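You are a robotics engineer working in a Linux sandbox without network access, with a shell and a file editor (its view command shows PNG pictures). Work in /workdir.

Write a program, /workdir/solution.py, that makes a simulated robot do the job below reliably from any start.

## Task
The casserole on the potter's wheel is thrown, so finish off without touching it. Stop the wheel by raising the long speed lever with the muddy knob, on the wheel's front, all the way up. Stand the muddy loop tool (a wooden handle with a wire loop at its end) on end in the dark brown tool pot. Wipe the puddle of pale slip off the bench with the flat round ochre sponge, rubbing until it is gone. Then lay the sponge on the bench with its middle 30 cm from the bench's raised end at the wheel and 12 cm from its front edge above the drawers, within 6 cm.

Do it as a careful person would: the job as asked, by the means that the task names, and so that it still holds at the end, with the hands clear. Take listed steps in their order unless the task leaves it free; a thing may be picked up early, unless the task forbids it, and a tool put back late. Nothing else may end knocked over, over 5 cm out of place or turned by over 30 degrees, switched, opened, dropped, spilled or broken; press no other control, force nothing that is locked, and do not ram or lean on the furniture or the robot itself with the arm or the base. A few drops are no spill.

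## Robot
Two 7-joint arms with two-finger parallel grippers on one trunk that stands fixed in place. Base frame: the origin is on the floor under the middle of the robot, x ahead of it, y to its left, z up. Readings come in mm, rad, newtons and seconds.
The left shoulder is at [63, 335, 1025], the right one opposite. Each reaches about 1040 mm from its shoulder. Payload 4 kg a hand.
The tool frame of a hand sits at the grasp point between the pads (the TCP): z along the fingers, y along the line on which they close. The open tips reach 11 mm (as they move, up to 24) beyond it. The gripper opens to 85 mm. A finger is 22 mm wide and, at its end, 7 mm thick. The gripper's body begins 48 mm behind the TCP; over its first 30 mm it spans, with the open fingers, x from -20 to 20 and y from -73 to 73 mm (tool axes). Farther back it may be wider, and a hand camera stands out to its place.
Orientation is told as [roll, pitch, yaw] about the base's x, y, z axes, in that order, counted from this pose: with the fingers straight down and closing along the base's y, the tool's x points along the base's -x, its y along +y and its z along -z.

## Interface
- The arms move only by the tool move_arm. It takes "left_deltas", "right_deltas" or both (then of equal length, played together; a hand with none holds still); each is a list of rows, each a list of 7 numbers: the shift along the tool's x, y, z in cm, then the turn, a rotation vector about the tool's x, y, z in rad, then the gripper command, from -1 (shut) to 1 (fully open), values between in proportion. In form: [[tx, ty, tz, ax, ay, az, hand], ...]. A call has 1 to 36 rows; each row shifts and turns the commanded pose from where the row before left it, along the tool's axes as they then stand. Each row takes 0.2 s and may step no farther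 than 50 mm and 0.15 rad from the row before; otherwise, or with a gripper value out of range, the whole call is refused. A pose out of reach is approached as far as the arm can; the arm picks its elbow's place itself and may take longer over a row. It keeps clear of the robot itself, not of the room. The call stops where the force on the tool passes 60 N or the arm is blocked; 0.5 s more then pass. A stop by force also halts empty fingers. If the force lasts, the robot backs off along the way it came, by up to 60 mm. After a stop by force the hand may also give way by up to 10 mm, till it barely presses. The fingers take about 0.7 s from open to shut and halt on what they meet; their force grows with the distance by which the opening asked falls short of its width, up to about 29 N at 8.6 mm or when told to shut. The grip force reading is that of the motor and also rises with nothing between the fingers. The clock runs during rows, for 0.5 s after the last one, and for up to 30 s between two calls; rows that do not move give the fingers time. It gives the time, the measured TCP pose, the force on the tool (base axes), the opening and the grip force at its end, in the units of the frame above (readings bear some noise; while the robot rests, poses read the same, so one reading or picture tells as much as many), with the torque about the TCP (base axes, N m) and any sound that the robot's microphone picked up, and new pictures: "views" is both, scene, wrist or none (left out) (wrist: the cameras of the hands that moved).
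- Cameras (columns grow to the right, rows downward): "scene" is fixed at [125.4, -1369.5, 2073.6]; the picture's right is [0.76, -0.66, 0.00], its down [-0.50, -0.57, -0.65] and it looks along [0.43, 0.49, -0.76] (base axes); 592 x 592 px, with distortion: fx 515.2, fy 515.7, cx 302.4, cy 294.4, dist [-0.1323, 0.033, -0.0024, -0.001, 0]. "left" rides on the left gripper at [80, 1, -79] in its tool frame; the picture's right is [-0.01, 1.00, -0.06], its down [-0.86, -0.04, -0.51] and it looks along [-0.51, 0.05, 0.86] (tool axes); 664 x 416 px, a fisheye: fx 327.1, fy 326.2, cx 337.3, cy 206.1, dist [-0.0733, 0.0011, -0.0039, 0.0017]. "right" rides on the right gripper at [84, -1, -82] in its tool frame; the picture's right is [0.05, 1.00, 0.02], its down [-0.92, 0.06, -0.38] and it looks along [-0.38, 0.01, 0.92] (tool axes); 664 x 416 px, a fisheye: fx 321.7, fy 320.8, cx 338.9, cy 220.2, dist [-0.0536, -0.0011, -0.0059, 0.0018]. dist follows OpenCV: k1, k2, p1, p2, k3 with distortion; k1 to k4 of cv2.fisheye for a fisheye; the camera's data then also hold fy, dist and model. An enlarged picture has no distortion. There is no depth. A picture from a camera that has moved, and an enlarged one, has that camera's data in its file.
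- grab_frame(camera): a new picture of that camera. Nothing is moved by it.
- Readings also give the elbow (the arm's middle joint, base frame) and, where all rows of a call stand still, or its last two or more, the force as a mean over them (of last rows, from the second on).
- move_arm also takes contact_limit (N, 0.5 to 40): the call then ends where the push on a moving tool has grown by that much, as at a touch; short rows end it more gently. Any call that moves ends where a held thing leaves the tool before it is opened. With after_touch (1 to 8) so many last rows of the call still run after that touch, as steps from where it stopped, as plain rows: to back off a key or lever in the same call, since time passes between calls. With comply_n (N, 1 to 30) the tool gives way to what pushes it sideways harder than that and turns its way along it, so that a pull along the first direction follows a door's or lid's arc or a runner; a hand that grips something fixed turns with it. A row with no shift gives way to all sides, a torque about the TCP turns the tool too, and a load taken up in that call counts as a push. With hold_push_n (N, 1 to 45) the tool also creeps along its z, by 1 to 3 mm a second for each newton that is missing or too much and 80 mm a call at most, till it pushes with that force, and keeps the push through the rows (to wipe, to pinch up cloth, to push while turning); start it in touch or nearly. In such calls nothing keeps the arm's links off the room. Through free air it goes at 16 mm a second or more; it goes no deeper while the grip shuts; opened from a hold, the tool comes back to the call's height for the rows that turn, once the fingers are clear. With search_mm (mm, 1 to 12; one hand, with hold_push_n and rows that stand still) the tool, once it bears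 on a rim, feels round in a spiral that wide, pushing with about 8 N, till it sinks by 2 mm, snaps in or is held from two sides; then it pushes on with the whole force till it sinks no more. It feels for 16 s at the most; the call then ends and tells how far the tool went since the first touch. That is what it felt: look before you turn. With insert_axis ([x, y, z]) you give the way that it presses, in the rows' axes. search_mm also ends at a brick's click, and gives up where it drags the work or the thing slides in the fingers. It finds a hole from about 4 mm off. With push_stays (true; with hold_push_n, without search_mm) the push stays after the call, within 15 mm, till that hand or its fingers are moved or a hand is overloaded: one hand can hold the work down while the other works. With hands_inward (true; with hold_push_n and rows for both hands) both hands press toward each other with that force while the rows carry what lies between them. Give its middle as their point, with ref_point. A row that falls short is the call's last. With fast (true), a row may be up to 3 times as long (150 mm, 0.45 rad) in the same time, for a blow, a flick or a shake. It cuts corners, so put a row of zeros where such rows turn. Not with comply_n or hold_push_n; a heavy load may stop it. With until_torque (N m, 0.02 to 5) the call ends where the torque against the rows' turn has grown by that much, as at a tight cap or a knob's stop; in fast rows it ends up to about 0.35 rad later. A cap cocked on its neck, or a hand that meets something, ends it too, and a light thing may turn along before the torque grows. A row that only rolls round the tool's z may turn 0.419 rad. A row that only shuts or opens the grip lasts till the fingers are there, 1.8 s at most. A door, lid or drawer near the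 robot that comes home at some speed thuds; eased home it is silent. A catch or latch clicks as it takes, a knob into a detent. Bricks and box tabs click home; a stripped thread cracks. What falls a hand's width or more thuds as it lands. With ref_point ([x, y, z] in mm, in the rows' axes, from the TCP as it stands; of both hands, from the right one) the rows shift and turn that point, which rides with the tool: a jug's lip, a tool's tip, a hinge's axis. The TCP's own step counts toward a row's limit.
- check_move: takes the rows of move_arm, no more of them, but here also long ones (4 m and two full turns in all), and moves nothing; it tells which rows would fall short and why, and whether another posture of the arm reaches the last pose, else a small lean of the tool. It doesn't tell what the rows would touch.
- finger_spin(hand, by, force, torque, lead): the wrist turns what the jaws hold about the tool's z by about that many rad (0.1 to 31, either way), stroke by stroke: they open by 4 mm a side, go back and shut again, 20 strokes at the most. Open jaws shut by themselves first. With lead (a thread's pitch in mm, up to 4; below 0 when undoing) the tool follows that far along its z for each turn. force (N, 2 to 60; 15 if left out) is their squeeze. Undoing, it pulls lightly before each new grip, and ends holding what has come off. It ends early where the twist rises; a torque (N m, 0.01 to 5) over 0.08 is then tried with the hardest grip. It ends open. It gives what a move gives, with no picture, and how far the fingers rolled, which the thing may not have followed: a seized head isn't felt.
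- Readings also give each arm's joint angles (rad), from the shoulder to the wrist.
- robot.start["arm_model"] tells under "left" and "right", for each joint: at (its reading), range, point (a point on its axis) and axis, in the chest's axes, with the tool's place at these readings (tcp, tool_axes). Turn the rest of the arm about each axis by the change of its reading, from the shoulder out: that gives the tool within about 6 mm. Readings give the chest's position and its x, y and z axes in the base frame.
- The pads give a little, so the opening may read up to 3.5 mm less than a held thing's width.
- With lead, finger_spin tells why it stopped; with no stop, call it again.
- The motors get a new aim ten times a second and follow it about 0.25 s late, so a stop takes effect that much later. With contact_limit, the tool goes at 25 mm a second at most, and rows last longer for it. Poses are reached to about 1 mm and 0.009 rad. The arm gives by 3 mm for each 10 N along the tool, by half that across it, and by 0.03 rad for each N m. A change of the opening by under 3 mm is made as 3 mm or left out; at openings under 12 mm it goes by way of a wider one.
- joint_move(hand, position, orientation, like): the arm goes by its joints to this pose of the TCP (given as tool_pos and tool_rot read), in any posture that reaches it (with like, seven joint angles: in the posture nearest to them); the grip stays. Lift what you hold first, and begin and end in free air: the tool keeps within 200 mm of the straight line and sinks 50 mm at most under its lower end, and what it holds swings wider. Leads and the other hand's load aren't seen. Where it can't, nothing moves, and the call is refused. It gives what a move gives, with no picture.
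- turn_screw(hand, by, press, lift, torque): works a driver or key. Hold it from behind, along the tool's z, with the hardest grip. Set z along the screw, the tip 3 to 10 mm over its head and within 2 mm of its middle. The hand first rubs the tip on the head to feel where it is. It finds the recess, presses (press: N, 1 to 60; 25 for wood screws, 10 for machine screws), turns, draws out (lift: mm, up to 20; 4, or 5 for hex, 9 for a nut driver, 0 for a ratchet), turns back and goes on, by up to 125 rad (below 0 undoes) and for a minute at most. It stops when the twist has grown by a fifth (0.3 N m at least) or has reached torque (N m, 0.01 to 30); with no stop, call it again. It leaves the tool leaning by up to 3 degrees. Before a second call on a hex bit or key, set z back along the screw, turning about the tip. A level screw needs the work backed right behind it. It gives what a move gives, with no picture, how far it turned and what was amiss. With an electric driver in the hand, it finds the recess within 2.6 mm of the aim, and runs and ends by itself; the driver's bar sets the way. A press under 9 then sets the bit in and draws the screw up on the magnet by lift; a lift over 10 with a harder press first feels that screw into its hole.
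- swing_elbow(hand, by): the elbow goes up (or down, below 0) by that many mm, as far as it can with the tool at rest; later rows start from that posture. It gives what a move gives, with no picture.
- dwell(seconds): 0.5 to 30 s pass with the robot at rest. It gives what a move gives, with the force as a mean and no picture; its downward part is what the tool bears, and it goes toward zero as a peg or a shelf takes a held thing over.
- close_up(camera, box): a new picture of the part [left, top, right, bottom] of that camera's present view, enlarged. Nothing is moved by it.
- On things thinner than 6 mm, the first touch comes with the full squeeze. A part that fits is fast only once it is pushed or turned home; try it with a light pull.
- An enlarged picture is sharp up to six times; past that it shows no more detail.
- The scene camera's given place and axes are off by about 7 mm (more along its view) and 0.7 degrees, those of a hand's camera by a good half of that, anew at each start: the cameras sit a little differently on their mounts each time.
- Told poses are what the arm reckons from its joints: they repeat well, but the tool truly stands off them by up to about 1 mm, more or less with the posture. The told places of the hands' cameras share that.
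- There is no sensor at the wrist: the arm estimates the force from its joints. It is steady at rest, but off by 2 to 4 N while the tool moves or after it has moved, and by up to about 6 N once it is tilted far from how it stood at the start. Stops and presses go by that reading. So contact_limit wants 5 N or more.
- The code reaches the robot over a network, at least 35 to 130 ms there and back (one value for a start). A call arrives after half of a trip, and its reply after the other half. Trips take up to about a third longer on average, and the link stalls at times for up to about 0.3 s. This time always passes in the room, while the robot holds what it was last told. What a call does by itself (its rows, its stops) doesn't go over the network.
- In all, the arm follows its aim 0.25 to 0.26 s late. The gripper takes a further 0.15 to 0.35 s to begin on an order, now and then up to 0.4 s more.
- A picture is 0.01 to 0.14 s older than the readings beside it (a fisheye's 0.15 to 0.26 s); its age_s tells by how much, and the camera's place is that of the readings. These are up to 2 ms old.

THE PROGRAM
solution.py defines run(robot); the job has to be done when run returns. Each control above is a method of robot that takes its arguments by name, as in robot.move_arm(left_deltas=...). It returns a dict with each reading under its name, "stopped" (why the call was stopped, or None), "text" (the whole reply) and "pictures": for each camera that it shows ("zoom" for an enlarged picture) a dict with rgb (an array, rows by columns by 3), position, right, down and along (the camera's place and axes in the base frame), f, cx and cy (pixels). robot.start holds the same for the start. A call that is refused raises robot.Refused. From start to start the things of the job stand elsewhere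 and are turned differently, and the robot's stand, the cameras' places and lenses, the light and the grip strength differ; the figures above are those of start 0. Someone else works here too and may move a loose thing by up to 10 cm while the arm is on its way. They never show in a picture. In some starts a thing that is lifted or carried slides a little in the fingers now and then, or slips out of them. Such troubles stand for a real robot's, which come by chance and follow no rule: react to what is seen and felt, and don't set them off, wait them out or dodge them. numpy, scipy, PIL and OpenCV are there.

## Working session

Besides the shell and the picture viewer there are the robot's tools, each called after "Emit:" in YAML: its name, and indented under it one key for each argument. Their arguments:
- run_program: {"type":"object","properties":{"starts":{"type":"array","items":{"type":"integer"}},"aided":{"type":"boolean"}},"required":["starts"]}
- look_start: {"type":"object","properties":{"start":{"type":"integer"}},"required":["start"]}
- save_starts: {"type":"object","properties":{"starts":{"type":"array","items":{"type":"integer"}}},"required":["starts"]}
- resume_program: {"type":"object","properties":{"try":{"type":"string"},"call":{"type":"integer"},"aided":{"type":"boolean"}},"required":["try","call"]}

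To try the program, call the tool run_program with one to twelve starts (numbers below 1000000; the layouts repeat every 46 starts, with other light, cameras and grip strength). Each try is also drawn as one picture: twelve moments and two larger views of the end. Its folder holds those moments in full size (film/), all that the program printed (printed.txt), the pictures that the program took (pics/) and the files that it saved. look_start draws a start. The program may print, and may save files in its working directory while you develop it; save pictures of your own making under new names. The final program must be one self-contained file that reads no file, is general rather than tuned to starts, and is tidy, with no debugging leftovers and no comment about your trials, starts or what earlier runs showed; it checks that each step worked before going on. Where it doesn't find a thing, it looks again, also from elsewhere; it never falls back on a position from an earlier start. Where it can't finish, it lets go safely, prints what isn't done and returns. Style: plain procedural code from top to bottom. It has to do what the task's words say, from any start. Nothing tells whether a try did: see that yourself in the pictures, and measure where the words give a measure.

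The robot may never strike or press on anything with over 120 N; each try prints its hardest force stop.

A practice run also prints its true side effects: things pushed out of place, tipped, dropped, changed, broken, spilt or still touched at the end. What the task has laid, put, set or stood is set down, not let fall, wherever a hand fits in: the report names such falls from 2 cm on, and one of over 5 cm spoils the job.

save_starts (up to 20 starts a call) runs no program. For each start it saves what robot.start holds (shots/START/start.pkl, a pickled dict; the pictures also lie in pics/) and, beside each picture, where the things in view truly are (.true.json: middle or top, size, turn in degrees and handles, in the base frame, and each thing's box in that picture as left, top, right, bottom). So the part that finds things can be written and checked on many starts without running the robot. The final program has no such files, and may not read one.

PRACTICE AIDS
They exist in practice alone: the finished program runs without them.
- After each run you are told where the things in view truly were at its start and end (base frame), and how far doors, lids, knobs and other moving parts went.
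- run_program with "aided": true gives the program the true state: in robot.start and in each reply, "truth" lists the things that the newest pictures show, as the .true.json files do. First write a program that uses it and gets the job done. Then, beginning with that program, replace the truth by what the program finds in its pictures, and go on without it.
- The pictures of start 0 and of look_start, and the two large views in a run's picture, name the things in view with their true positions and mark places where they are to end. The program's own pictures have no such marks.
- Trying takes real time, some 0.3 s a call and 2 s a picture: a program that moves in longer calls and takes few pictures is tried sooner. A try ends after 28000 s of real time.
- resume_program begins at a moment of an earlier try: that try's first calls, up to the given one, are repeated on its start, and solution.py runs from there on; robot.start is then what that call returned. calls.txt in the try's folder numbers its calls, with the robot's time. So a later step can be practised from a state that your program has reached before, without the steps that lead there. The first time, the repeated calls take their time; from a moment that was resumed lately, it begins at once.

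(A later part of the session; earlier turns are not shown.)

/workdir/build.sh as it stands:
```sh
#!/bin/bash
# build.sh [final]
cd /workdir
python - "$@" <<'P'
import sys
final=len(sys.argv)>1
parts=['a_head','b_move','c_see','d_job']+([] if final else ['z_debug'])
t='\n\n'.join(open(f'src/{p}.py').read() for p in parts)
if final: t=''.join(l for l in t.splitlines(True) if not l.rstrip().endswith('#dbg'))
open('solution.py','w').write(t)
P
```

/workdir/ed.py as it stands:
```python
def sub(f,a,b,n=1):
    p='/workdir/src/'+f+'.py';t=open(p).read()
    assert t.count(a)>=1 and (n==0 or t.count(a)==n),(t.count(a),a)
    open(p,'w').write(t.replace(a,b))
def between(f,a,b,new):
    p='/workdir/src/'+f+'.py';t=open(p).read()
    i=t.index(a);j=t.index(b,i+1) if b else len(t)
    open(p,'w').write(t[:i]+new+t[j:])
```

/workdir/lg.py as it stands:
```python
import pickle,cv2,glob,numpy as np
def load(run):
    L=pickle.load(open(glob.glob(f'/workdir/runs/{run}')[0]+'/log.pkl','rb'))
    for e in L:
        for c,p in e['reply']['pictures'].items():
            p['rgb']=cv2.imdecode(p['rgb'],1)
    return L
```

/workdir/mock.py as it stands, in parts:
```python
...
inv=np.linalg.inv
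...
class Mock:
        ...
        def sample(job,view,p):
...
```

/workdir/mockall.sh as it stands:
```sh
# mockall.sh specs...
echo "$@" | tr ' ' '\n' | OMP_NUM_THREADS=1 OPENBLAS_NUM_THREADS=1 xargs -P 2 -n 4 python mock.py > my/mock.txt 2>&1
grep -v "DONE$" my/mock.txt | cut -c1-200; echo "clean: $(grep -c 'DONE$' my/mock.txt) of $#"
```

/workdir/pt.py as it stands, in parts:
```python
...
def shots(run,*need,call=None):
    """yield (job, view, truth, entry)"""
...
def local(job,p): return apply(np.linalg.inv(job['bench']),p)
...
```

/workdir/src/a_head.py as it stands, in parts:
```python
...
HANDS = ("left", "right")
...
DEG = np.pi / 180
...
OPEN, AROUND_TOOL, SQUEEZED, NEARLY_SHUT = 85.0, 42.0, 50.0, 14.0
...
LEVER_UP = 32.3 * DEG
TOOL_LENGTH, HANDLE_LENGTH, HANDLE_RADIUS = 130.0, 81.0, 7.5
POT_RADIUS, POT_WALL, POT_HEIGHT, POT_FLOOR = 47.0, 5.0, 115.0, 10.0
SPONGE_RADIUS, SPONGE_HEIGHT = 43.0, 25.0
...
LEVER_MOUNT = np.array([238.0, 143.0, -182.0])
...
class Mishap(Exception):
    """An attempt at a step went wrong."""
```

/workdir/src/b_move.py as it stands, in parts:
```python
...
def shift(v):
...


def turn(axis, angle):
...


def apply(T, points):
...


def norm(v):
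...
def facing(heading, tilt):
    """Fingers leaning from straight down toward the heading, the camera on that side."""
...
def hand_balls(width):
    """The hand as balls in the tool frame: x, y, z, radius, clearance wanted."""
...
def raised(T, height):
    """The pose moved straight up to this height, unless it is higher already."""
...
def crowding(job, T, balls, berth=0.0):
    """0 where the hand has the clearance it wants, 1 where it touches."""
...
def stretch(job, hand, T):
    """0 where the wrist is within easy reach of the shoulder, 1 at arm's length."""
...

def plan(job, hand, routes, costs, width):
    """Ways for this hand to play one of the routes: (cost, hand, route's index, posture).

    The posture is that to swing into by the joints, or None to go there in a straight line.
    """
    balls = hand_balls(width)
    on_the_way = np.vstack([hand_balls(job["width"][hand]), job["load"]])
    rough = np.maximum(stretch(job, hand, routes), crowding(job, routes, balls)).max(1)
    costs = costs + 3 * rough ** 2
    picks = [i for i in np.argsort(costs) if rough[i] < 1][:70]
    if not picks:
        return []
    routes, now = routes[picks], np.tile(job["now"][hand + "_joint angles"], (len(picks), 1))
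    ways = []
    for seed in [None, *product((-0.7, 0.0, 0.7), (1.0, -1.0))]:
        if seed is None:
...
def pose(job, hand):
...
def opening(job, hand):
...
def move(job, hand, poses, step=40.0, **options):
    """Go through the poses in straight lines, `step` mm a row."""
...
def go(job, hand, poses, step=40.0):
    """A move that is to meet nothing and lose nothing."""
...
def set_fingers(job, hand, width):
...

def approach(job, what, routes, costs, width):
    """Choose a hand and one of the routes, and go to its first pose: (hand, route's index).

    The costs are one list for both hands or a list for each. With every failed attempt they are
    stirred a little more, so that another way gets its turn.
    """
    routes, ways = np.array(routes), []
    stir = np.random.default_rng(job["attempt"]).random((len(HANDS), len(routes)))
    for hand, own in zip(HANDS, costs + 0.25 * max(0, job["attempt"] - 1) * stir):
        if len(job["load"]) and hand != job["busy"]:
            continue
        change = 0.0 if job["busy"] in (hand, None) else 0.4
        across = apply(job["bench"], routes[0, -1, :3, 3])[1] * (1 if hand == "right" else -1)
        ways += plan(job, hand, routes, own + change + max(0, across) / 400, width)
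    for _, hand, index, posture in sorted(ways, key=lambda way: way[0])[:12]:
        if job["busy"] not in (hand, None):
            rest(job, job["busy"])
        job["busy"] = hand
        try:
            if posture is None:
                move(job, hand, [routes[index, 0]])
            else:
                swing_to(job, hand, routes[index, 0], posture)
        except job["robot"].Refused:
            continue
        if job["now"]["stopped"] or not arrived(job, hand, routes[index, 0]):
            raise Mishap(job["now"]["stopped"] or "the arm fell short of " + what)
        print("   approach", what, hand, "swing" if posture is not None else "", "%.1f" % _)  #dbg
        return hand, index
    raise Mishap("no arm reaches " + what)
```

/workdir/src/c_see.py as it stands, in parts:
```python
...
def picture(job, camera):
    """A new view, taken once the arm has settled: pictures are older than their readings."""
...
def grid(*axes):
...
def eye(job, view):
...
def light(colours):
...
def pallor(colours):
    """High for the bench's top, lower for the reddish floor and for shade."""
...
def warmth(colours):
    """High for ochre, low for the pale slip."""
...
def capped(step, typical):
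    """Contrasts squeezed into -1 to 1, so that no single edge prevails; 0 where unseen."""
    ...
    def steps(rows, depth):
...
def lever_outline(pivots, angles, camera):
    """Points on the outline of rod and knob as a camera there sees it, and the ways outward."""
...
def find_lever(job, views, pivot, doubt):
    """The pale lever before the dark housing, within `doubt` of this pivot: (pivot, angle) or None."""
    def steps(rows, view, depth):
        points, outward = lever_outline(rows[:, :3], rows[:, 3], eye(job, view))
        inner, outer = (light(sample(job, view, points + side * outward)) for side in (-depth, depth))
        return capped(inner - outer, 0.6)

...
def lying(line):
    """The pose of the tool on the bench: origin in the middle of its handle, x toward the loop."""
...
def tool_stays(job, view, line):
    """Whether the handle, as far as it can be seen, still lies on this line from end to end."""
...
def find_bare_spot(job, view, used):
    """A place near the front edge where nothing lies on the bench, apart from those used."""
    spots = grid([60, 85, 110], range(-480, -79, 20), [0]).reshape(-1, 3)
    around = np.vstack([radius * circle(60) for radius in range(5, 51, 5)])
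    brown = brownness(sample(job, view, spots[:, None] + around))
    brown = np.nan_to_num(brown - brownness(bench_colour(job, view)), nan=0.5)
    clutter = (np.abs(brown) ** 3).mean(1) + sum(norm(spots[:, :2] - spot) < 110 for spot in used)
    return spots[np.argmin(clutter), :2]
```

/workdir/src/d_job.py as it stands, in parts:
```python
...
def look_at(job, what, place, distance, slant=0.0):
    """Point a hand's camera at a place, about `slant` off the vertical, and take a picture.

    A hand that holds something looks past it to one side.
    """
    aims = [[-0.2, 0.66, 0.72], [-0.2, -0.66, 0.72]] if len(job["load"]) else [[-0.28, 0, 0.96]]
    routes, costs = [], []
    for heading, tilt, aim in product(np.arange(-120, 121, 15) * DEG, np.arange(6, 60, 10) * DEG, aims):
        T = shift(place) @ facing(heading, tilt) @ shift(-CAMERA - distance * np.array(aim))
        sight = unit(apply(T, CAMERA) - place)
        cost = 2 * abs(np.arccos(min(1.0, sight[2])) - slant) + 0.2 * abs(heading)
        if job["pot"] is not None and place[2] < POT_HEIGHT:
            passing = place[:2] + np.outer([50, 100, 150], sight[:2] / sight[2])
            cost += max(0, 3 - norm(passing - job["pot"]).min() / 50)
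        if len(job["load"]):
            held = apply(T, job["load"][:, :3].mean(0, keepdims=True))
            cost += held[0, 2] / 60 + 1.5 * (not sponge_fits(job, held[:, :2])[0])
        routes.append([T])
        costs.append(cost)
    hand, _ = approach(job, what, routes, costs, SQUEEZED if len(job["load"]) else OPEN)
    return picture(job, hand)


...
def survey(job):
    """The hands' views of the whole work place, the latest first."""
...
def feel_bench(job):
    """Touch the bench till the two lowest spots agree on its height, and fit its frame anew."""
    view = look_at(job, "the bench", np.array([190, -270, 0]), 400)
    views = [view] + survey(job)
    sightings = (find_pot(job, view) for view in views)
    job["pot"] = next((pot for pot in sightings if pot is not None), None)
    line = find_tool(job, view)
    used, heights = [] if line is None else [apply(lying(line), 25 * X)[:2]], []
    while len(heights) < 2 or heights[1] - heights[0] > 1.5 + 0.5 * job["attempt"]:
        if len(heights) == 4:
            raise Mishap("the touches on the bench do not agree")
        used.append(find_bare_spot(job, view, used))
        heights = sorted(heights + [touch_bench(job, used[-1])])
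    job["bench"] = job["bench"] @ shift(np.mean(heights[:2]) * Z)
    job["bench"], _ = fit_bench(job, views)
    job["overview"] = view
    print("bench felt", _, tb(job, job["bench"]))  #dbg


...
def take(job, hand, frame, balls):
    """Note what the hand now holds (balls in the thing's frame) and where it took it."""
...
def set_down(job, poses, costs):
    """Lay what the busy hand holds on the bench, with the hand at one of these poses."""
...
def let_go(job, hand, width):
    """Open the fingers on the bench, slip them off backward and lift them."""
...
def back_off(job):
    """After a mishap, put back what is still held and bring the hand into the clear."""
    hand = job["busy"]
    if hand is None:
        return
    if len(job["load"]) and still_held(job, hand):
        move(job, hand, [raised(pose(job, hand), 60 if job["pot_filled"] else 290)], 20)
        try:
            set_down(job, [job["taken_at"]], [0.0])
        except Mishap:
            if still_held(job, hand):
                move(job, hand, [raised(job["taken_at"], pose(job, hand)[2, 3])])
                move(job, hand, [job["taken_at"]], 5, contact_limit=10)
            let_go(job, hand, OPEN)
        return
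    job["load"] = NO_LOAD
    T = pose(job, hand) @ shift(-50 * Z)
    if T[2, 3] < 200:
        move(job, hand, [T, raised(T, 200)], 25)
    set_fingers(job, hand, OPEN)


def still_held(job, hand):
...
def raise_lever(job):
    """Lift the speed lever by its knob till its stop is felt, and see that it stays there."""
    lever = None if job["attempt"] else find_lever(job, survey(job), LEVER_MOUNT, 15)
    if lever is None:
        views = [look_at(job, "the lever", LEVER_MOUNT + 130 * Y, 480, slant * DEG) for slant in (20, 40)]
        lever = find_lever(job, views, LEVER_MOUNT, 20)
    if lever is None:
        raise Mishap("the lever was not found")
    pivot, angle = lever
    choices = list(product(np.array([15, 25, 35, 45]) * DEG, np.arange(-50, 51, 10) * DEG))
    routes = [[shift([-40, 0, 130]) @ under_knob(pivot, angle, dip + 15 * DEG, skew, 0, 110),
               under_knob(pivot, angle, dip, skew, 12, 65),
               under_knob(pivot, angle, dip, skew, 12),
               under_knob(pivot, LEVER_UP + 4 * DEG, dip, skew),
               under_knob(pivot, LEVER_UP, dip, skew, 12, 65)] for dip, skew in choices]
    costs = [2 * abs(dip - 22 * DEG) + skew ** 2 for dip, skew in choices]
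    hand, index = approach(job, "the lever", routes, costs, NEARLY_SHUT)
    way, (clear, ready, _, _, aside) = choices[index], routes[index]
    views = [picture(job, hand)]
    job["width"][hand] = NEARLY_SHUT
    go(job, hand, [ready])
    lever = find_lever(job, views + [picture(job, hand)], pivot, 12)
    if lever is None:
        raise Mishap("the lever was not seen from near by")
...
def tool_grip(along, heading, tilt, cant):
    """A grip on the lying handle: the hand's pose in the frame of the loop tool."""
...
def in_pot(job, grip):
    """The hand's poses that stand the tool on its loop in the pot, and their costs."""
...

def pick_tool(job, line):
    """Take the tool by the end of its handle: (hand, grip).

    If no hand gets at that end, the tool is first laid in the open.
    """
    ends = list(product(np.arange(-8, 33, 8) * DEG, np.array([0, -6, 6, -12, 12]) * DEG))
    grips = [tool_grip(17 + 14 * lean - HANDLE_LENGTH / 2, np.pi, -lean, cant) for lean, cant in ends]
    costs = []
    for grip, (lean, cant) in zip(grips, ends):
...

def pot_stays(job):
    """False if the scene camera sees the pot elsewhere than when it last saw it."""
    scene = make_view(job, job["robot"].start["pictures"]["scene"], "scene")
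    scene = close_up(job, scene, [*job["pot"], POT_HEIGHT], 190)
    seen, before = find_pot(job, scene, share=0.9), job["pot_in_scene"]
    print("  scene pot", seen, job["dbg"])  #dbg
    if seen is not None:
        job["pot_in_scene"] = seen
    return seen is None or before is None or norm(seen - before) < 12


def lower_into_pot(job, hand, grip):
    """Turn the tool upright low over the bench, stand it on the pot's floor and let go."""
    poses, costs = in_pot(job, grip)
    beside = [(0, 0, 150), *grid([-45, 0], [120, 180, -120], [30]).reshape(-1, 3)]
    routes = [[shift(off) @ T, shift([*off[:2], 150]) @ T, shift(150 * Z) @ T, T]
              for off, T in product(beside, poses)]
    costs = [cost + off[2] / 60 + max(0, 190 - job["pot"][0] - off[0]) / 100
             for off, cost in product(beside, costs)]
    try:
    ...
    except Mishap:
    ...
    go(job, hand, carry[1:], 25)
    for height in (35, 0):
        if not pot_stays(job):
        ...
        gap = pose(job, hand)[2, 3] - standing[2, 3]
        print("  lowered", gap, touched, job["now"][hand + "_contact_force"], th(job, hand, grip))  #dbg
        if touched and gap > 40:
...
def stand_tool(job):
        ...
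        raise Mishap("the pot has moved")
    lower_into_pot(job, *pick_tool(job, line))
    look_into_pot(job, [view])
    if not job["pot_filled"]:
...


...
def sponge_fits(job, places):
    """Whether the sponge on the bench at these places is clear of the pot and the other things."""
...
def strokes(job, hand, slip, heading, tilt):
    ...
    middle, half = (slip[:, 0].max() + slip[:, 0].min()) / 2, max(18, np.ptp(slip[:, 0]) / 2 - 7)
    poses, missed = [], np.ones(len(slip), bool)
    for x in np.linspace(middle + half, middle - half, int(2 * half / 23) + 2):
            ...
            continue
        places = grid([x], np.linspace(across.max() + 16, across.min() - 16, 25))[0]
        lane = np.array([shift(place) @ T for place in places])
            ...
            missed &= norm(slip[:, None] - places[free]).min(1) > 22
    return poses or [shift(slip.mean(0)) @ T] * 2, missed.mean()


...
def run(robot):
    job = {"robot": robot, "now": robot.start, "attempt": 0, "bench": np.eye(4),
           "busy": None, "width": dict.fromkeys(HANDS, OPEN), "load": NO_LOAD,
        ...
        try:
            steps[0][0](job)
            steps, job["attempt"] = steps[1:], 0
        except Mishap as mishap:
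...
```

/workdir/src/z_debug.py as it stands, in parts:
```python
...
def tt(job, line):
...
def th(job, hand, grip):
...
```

```bash
cd /workdir && python - <<'E'
from ed import *
sub('d_job','np.array([15, 25, 35, 45]) * DEG, np.arange(-50, 51, 10) * DEG','np.arange(15, 56, 10) * DEG, np.arange(-60, 51, 10) * DEG')
sub('d_job','costs = [2 * abs(dip - 22 * DEG) + skew ** 2 for','costs = [7 * (dip - 22 * DEG) ** 2 + skew ** 2 for')
sub('d_job','> 1.5 + 0.5 * job["attempt"]','> 2.5 + 0.5 * job["attempt"]')
sub('b_move','''def plan(job, hand''','''def unease(job, hand, T, width):
    """A quick guess at the strain of hand poses, without solving for the joints."""
    return np.maximum(stretch(job, hand, T), crowding(job, T, hand_balls(width)))


def plan(job, hand''')
sub('b_move','np.maximum(stretch(job, hand, routes), crowding(job, routes, balls)).max(1)','unease(job, hand, routes, width).max(1)')
sub('b_move','''        ways += plan(job, hand, routes, own + change + max(0, across) / 400, width)''','''        own = own + change + max(0, across) / 400 + 1.5 * job["dead_ends"].count(hand)
        ways += plan(job, hand, routes, own, width)''')
sub('b_move','''    raise Mishap("no arm reaches " + what)''','''    if len(job["load"]):
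        job["dead_ends"].append(job["busy"])
    raise Mishap("no arm reaches " + what)''')
sub('d_job','"attempt": 0, "bench"','"attempt": 0, "dead_ends": [], "bench"')
sub('d_job','steps, job["attempt"] = steps[1:], 0','steps, job["attempt"], job["dead_ends"] = steps[1:], 0, []')
between('d_job','def pick_tool(','def pot_stays(','''def end_grips(job):
    """Grips on the handle's end, and for each hand their costs on the way into the pot."""
    grips, costs = [], []
    for lean, cant in product(np.arange(-8, 33, 8) * DEG, np.arange(-12, 13, 6) * DEG):
        grips.append(tool_grip(17 + 14 * lean - HANDLE_LENGTH / 2, np.pi, -lean, cant))
        poses, own = in_pot(job, grips[-1])
        own = own + 2 * abs(lean - 24 * DEG) + 6 * abs(cant)
        costs.append([min(own + 8 * unease(job, hand, poses, NEARLY_SHUT) ** 3) for hand in HANDS])
    return np.array(grips), np.array(costs)


def pick_tool(job, line, grips, costs):
    """Lift the tool with one of these grips: (hand, grip's index).

    The hand may come down askew, so that the closing fingers turn the tool.
    """
    pads = 16 * Z
    choices, routes, totals = list(product(range(len(grips)), np.arange(-30, 31, 15) * DEG)), [], []
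    for index, skew in choices:
        pivot = shift(apply(grips[index], pads))
        turned = lying(line) @ pivot @ turn(Z, skew) @ np.linalg.inv(pivot)
        gap = norm(apply(turned, TOOL_BALLS[:, :3])[:, :2] - job["pot"]).min() - POT_RADIUS
        routes.append([shift(height * Z) @ turned @ grips[index] for height in (110, 0.5)])
        totals.append(costs[index] + abs(skew) * (4 if gap > 25 else 100))
    hand, choice = approach(job, "the loop tool", routes, np.transpose(totals), AROUND_TOOL)
    index, T = choices[choice][0], routes[choice][-1]
    print("tool grip", hand, index, "lean", index // 5 * 8 - 8, "cant", index % 5 * 6 - 12, "skew %.0f" % (choices[choice][1] / DEG))  #dbg
    job["width"][hand] = AROUND_TOOL
    for height, step in ((55, 25), (22, 10), (-0.5, 6)):
        go(job, hand, [shift(height * Z) @ T], step)
        if not tool_stays(job, picture(job, hand), line):
            print("  stays not", job["dbg"], tt(job, line))  #dbg
            raise Mishap("the loop tool has moved")
        print("  stays", job["dbg"], tt(job, line))  #dbg
    set_fingers(job, hand, 0)
    print("  width", opening(job, hand), job["now"][hand + "_contact_force"])  #dbg
    if abs(opening(job, hand) - 2 * HANDLE_RADIUS) > 5:
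        let_go(job, hand, AROUND_TOOL)
        raise Mishap("the fingers missed the handle")
    take(job, hand, pose(job, hand) @ np.linalg.inv(grips[index]), TOOL_BALLS)
    go(job, hand, [shift(15 * Z) @ T], 8)
    inward = grid(range(0, 151, 30), range(-80, 81, 40), [25]).reshape(-1, 3)
    near_edge = np.maximum(0, 130 - T[0, 3] - inward[:, 0])
    approach(job, "the middle of the bench", [[shift(way) @ T] for way in inward],
             near_edge / 30 + norm(inward) / 200, NEARLY_SHUT)
    return hand, index


def lay_tool_handy(job, grip, ends, costs):
    """Lay the held tool in the open, turned so that a hand gets at the end of its handle."""
    lines = grid([80, 130], range(-400, -139, 65), np.arange(0, 360, 30) * DEG).reshape(-1, 3)
    places = np.array([lying(line) for line in lines])
    toil = [(own + 8 * unease(job, hand, shift(2 * Z) @ places[:, None] @ ends, AROUND_TOOL)).min(1)
            + 1.5 * job["dead_ends"].count(hand) for hand, own in zip(HANDS, costs.T)]
    room = np.minimum(200, norm(lines[:, :2] - job["pot"]))
    set_down(job, places @ grip, np.minimum(*toil) - room / 100)


''')
sub('d_job','''    lower_into_pot(job, *pick_tool(job, line))
''','''    ends, costs = end_grips(job)
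    others = list(product((-20, 20), (0, np.pi), np.arange(-40, 41, 20) * DEG, [0]))
    hand, index = pick_tool(job, line, [*ends, *(tool_grip(*other) for other in others)],
                            np.vstack([costs, [[7 + abs(other[2])] * 2 for other in others]]))
    route = way_to_pot(job, hand, ends[index]) if index < len(ends) else None
    if route is None:
        lay_tool_handy(job, job["grip"], ends, costs)
        raise Mishap("the loop tool had to be laid down for a better grip")
    lower_into_pot(job, hand, route)
''')
sub('d_job','''    hand, index = pick_tool(job, line, [*ends, *(tool_grip(*other) for other in others)],
                            np.vstack([costs, [[7 + abs(other[2])] * 2 for other in others]]))
''','''    grips = [*ends, *(tool_grip(*other, 0) for other in others)]
    makeshift = [[7 + abs(tilt)] * 2 for _, _, tilt in others]
    hand, index = pick_tool(job, line, grips, np.vstack([costs, makeshift]))
''')
sub('d_job','np.arange(-40, 41, 20) * DEG, [0]))','np.arange(-40, 41, 20) * DEG))')
sub('d_job','job["grip"], ends','grips[index], ends')
between('d_job','def lower_into_pot(','    for height in (35, 0):','''def way_to_pot(job, hand, grip):
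    """Turn the tool upright, low over the bench if that can be: the poses into the pot, or None."""
    poses, costs = in_pot(job, grip)
    beside = [(0, 0, 150), *grid([-45, 0], [120, 180, -120], [30]).reshape(-1, 3)]
    routes = [[shift(off) @ T, shift([*off[:2], 150]) @ T, shift(150 * Z) @ T, T]
              for off, T in product(beside, poses)]
    costs = [cost + off[2] / 60 + max(0, 190 - job["pot"][0] - off[0]) / 100
             for off, cost in product(beside, costs)]
    for height in (0, 110, 190):
        if height:
            move(job, hand, [raised(pose(job, hand), height)], 25)
        try:
            _, index = approach(job, "the pot", routes, costs, NEARLY_SHUT)
            print("in pot", height, beside[index // len(poses)], index % len(poses), "%.1f" % costs[index], th(job, hand, grip))  #dbg
            return routes[index][1:]
        except Mishap:
            if not still_held(job, hand):
                raise
    return None


def lower_into_pot(job, hand, route):
    """Carry the tool over the pot, stand it on the pot's floor and let go."""
    *carry, standing = route
    go(job, hand, carry, 25)
''')
sub('a_head','POT_RADIUS, POT_WALL','TOOL_BALLS = np.array([[along, 0, 0, 10, 12] for along in (20, 50, 80)], float)\nPOT_RADIUS, POT_WALL')
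sub('c_see','''    return spots[np.argmin(clutter), :2]''','''    touches = np.array([shift(spot + 100 * Z) @ facing(0, 0) for spot in spots])
    far = np.minimum(*(stretch(job, hand, touches) for hand in HANDS))
    print("  clutter", (1000 * np.percentile(clutter, [0, 10, 30, 50])).round(1), far.max())  #dbg
    return spots[np.argmin(clutter + far ** 3 / 2000), :2]''')
between('d_job','        places = grid([x], np.linspace(across.max() + 16','    return poses or','''        first, last = across.min() - 16, across.max() + 16
        places = grid([x], np.arange(first - 48, last + 49, 4))[0]
        lane, y = np.array([shift(place) @ T for place in places]), places[:, 1]
        free = (sponge_fits(job, places) & (stretch(job, hand, lane) < 0.8)
                & (crowding(job, lane, hand_balls(SQUEEZED)) < 0.5))
        runs, near = ndimage.label(free)[0], (y > first - 20) & (y < last + 20)
        if (free & near).any():
            run = runs == np.argmax(np.bincount(runs[free & near]))
            run &= (y >= min(first, y[run].max() - 32)) & (y <= max(last, y[run].min() + 32))
            poses += list(lane[run][[0, -1] if len(poses) % 4 else [-1, 0]])
            off = np.minimum(off, norm(slip[:, None] - places[run]).min(1))
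''')
sub('d_job','poses, missed = [], np.ones(len(slip), bool)','poses, off = [], np.full(len(slip), np.inf)')
sub('d_job','@ T] * 2, missed.mean()','@ T] * 2, np.interp(off, [18, 40], [0, 1]).mean()')
E
time bash mockall.sh 46 55 109 32 30 5 98 20 1 6 77 59
```

```text
Traceback (most recent call last):
  File "/workdir/mock.py", line 76, in <module>
    with contextlib.redirect_stdout(o): S.run(m)
                                        ~~~~~^^^
  File "d_job", line 541, in run
  File "d_job", line 390, in stand_tool
  File "d_job", line 351, in lower_into_pot
NameError: name 'grip' is not defined. Did you mean: 'grid'?
Traceback (most recent call last):
  File "/workdir/mock.py", line 76, in <module>
    with contextlib.redirect_stdout(o): S.run(m)
                                        ~~~~~^^^
  File "d_job", line 541, in run
  File "d_job", line 390, in stand_tool
  File "d_job", line 351, in lower_into_pot
NameError: name 'grip' is not defined. Did you mean: 'grid'?
Traceback (most recent call last):
  File "/workdir/mock.py", line 76, in <module>
    with contextlib.redirect_stdout(o): S.run(m)
                                        ~~~~~^^^
  File "d_job", line 541, in run
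  File "d_job", line 390, in stand_tool
  File "d_job", line 351, in lower_into_pot
NameError: name 'grip' is not defined. Did you mean: 'grid'?
clean: 0 of 12
real	0m14.726s
user	0m20.887s
sys	0m0.646s
```

```bash
cd /workdir && python - <<'E'
from ed import *
sub('d_job',', job["now"][hand + "_contact_force"], th(job, hand, grip))  #dbg',', job["now"][hand + "_contact_force"])  #dbg')
sub('b_move','1.5 * job["dead_ends"].count(hand)','job["handicap"][hand]')
sub('b_move','''    if len(job["load"]):
        job["dead_ends"].append(job["busy"])
    raise Mishap("no arm reaches " + what)''','''    raise Mishap("no arm reaches " + what)''')
sub('d_job','1.5 * job["dead_ends"].count(hand)','job["handicap"][hand]')
sub('d_job','"dead_ends": [], ','')
sub('d_job','steps, job["attempt"], job["dead_ends"] = steps[1:], 0, []','steps, job["attempt"] = steps[1:], 0')
sub('d_job','''        try:
            steps[0][0](job)''','''        if job["attempt"] == 0:
            job["handicap"] = dict.fromkeys(HANDS, 0.0)
        try:
            steps[0][0](job)''')
sub('d_job','''    if len(job["load"]) and still_held(job, hand):
''','''    if len(job["load"]) and still_held(job, hand):
        job["handicap"][hand] += 1
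''')
sub('d_job','''                raise
    return None
''','''                raise
    job["handicap"][hand] += 2
    return None
''')
E
time bash mockall.sh 46 55 109 32 30 5 98 20 1 6 77 59
```

```text
46 DONE loop 4.6
30 DONE puddle 12.1 puddle 20.7 puddle 15.0 puddle 21.1
55 DONE lever 6.6
5 DONE loop 6.2
109 DONE 1x the loop tool had to be laid down for a better grip; middle 5.4 on 4.5
20 DONE 1x no arm reaches a place on the bench;
clean: 6 of 12
real	2m11.570s
user	3m14.047s
sys	0m2.325s
```

```bash
cd /workdir && (for s in 46 5 109; do python mock.py -v $s | grep -E "clutter|touch|^tool|in pot|the loop tool|attempt|the pot" | cut -c1-100| paste -s; done) & (python mock.py -v 20 | grep -v "seek\|held?" | sed -n '/approach the sponge/,$p' | head -22 | cut -c1-100 | paste -s;  python mock.py -v 30 | grep -E "^pot|^rub|slip left|sponge grip" | cut -c1-100| paste -s) > my/o2; wait; cat my/o2
```

```text
  push touch touch [0.0, 0.0, 0.0]	  clutter [   0.    0.    0. 1000.] 8.15191497369367	  touch [  60. -140.] touch 0.49999357094013774 [0.0, 0.0, 0.0]	  clutter [   0. 1000. 1000. 1000.] 8.15191497369367	  touch [ 110. -240.] touch 0.4999951695876135 [0.0, 0.0, 0.0]	   approach the pot right  0.8	  seek the pot [ 205. -383.  115.] right [ 205. -383.  115.] 	   approach the loop tool right  0.8	  seek the loop tool [ 130 -280    0] right [  85. -335.    0.] 	   approach the loop tool right  0.7	  seek the loop tool [  85. -335.    0.] right [  85. -335.    0.] 	tool [  85. -335.   -2.] 	   approach the loop tool right swing 4.6	tool grip right 27 lean 32 cant 0 skew 30	   approach the pot right  0.8	in pot 0 [  0. 120.  30.] 267 0.5 	   approach the pot right  0.9	  seek the pot [ 205. -383.  115.] right [ 205. -383.  115.] 
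  push touch touch [0.0, 0.0, 0.0]	  clutter [0. 0. 0. 0.] 5.407456446108233	  touch [  60. -160.] touch 0.4999330563496862 [0.0, 0.0, 0.0]	  clutter [   0.    0.    0. 1000.] 5.407456446108233	  touch [  60. -340.] touch 0.4999325723257968 [0.0, 0.0, 0.0]	   approach the pot right  0.8	  seek the pot [ 242. -379.  115.] right [ 242. -379.  115.] 	   approach the loop tool right  0.1	  seek the loop tool [ 130 -280    0] right [ 144. -270.    0.] 	tool [ 144. -270.    2.] 	   approach the loop tool right  6.2	tool grip right 1 lean -8 cant -6 skew 0	   approach the pot right  3.6	in pot 0 [  0. 180.  30.] 287 2.3 	   approach the pot right  1.0	  seek the pot [ 242. -379.  115.] right [ 242. -379.  115.] 
  push touch touch [0.0, 0.0, 0.0]	  clutter [0. 0. 0. 0.] 0.0	  touch [  60. -480.] touch 0.4999927398031758 [0.0, 0.0, 0.0]	  clutter [   0.    0.    0. 1000.] 0.0	  touch [  60. -220.] touch -0.2758621667966068 [0.0, 0.0, 0.0]	   approach the pot right  0.1	  seek the pot [ 204. -375.  115.] right [ 204. -375.  115.] 	   approach the loop tool right  0.9	  seek the loop tool [ 130 -280    0] right [  39. -337.    0.] 	   approach the loop tool right  0.4	  seek the loop tool [  39. -337.    0.] right [  39. -337.    0.] 	tool [  39. -337.   -1.] 	   approach the loop tool left  3.6	tool grip left 17 lean 16 cant 0 skew 0	The attempt failed: the loop tool had to be laid down for a better grip	   approach the pot right  0.7	  seek the pot [ 204. -375.  115.] right [ 204. -375.  115.] 	   approach the loop tool right  0.9	  seek the loop tool [ 130 -280    0] right [  80. -140.    0.] 	   approach the loop tool right  0.4	  seek the loop tool [  80. -140.    0.] right [  80. -140.    0.] 	tool [  80. -140.    0.] 	   approach the loop tool right  1.5	tool grip right 12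 lean 8 cant 0 skew 0	   approach the pot right  1.2	in pot 0 [  0. 180.  30.] 81 0.8 	   approach the pot right  0.4	  seek the pot [ 204. -375.  115.] right [ 204. -375.  115.] 	109 DONE 1x the loop tool had to be laid down for a better grip; middle 5.4 on 4.5
   approach the sponge right  0.1	   approach the sponge right  0.5	sponge grip right [20. 12.] 0.0 [328. -82.]  	   approach the puddle right  0.5	rub 20.0 0.0 12 	  rubbed [0.0, 0.0, 0.0] 	   approach the wiped place right  2.8	  slip left 0 unseen 0 []	The attempt failed: no arm reaches a place on the bench	   approach the sponge right  1.1	   approach the sponge right  1.5	sponge grip right [20. 12.] 0.0 [328. -82.]  	   approach a place on the bench right  1.1	   approach the sponge right  1.1	laid [ 114. -299.]  	   approach the wiped place right  1.1	  slip left 0 unseen 0 []	Done.		20 DONE 1x no arm reaches a place on the bench;
pot [ 263. -319.] False 	pot [ 263. -319.] True 	sponge grip right [30. 12.] 0.004623357818496709 [328. -82.]  	rub 70.0 0.07754074307381287 12 	  slip left 560 unseen 0 [[215.0, -240.0], [239.0, -240.0], [247.0, -232.0], [255.0, -224.0], [267.0	rub 10.0 0.35480652978777977 6 	  slip left 240 unseen 0 [[243.0, -240.0], [251.0, -240.0], [255.0, -236.0], [259.0, -228.0], [267.0	rub 59.99999999999999 0.630002355002271 6 	  slip left 80 unseen 0 [[243.0, -240.0], [247.0, -240.0], [251.0, -240.0], [251.0, -236.0], [255.0,	rub 0.0 0.3769883168441691 4 	  slip left 32 unseen 0 [[251.0, -240.0], [255.0, -236.0]]	rub 70.0 0.624773402200473 2 	  slip left 0 unseen 0 []	  slip left 0 unseen 0 []
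```

```bash
cd /workdir && python - <<'E'
from ed import *
between('d_job','    for height in (0, 110, 190):','def lower_into_pot(','''    try:
        _, index = approach(job, "the pot", routes, costs, NEARLY_SHUT)
    except Mishap:
        if not still_held(job, hand):
            raise
        job["handicap"][hand] += 2
        return None
    print("in pot", beside[index // len(poses)], index % len(poses), "%.1f" % costs[index], th(job, hand, grip))  #dbg
    return routes[index][1:]


''')
between('b_move','def approach(','    for _, hand, index, posture in','''def rank_ways(job, routes, costs, width):
    """The ways of both hands to play one of the routes, the cheapest first.

    The costs are one list for both hands or a list for each. With every failed attempt they are
    stirred a little more, so that another way gets its turn.
    """
    ways = []
    stir = np.random.default_rng(job["attempt"]).random((len(HANDS), len(routes)))
    for hand, own in zip(HANDS, costs + 0.25 * max(0, job["attempt"] - 1) * stir):
        if len(job["load"]) and hand != job["busy"]:
            continue
        change = 0.0 if job["busy"] in (hand, None) else 0.4
        across = apply(job["bench"], routes[0, -1, :3, 3])[1] * (1 if hand == "right" else -1)
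        own = own + change + max(0, across) / 400 + job["handicap"][hand]
        ways += plan(job, hand, routes, own, width)
    return sorted(ways, key=lambda way: way[0])


def approach(job, what, routes, costs, width):
    """Choose a hand and one of the routes, and go to its first pose: (hand, route's index)."""
    routes = np.array(routes)
    ways = rank_ways(job, routes, costs, width)
    for height in (110, 190):
        if not ways and job["busy"] and pose(job, job["busy"])[2, 3] < height:
            go(job, job["busy"], [raised(pose(job, job["busy"]), height)], 25)
            print("   raised to", height)  #dbg
            ways = rank_ways(job, routes, costs, width)
''')
sub('b_move','in sorted(ways, key=lambda way: way[0])[:12]:','in ways[:12]:')
E
cat > t13.py <<'E'
from pt import *
import sys,pt
res=[]
for d in sorted(glob.glob('runs/'+sys.argv[1])):
    V=[(j,v,t,e) for j,v,t,e in shots(d[5:],call='grab_frame') if 'raise_lever' in e['stack'] or 'locate_bench' in e['stack']][:6]
    for j,v,t,e in V:
        p=local(j,t['wheel speed lever']['pivot']); a=LEVER_UP-t['wheel speed lever']['now']*DEG
        pts,out=lever_outline(p[None],np.array([a]),eye(j,v)); i,o=(sample(j,v,pts+s*out) for s in (-5,5))
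        res.append([d[14:],e['n']]+[(capped(f(i)-f(o),0.6)>0.25).mean() for f in (light,pallor,lambda c:light(c)+warmth(c),lambda c:light(c)+2*warmth(c))])
pickle.dump(res,open('my/t13.pkl','wb'))
for k in dict.fromkeys(r[0] for r in res): print(k,' | '.join('%d: '%r[1]+' '.join('%2d'%(99*x) for x in r[2:]) for r in res if r[0]==k))
E
python t13.py "018_*"
```

```text
13 4: 93 90 96 82 | 6: 74 77 72 24 | 9: 96 96 96 48 | 12: 99 99 99 88 | 19: 99 99 99 82
46 4: 21 16 24 58 | 6: 99 99 99 88 | 9: 99 99 99 99 | 12: 99 99 96 90 | 19: 99 99 99 88
48 4: 64 61 48 29 | 6: 53 64  2  5 | 9: 96 99 85 45 | 12: 99 99 99 69 | 19: 99 99 96 53
50 4: 99 99 99 99 | 6: 58 61 37 26 | 9: 99 99 99 96 | 12: 96 96 96 96 | 19: 99 99 99 93
51 4: 88 85 93 77 | 6: 64 69 21 26 | 9: 99 99 99 96 | 12: 96 96 96 88 | 19: 99 99 99 88
55 4: 74 80 77 74 | 6: 45 58 32 45 | 9: 42 53 58 61 | 12: 69 80 88 80 | 17: 48 53 61 64 | 20: 26 53 24 48
56 4: 99 99 99 93 | 6:  8  5  5  8 | 9: 99 99 99 50 | 12: 99 99 96 93 | 19: 96 96 96 93
63 4: 96 93 93 96 | 6: 74 77 61 10 | 9: 85 82 58 32 | 12: 90 90 82 72 | 19: 90 90 72 37
70 4: 99 99 99 99 | 6: 48 56 42 24 | 9: 99 99 99 58 | 12: 99 99 99 96 | 19: 99 99 99 99
73 4:  0  0  0  0 | 6: 69 66 69 64 | 9: 99 99 99 61 | 12: 96 96 99 85 | 19: 99 99 96 72
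76 4: 99 99 99 64 | 6: 24 26 16 10 | 9: 93 96 96 40 | 12: 99 99 99 88 | 19: 99 99 99 61
8 4: 99 99 99 96 | 6: 96 93 85 13 | 9: 99 99 99 53 | 12: 99 99 99 90 | 19: 99 99 99 85
```

```bash
cd /workdir && python - <<'E'
from ed import *
sub('c_see','inner, outer = (light(sample(job, view, points + side * outward)) for side in (-depth, depth))','inner, outer = (pallor(sample(job, view, points + side * outward))\n                        for side in (-depth, depth))')
between('d_job','    lever = None if job["attempt"] else find_lever','        lever = find_lever(job, views, LEVER_MOUNT, 20)','''    lever = find_lever(job, survey(job), LEVER_MOUNT, 15)
    if lever is None or job["attempt"] % 3 == 2:
        views = [look_at(job, "the lever", LEVER_MOUNT + 130 * Y, 480, slant * DEG)
                 for slant in (30, 50)]
''')
E
./build.sh; time bash mockall.sh $(cat my/uniq.txt)
```

```text
46 DONE loop 4.6
5 DONE loop 6.2
55 DONE lever 6.6
109 DONE 1x the loop tool had to be laid down for a better grip; middle 5.4 on 4.5
29 DONE LIMIT
30 DONE puddle 12.1 puddle 20.7 puddle 15.0 puddle 21.1
clean: 52 of 58
real	7m32.607s
user	14m17.896s
sys	0m9.831s
```

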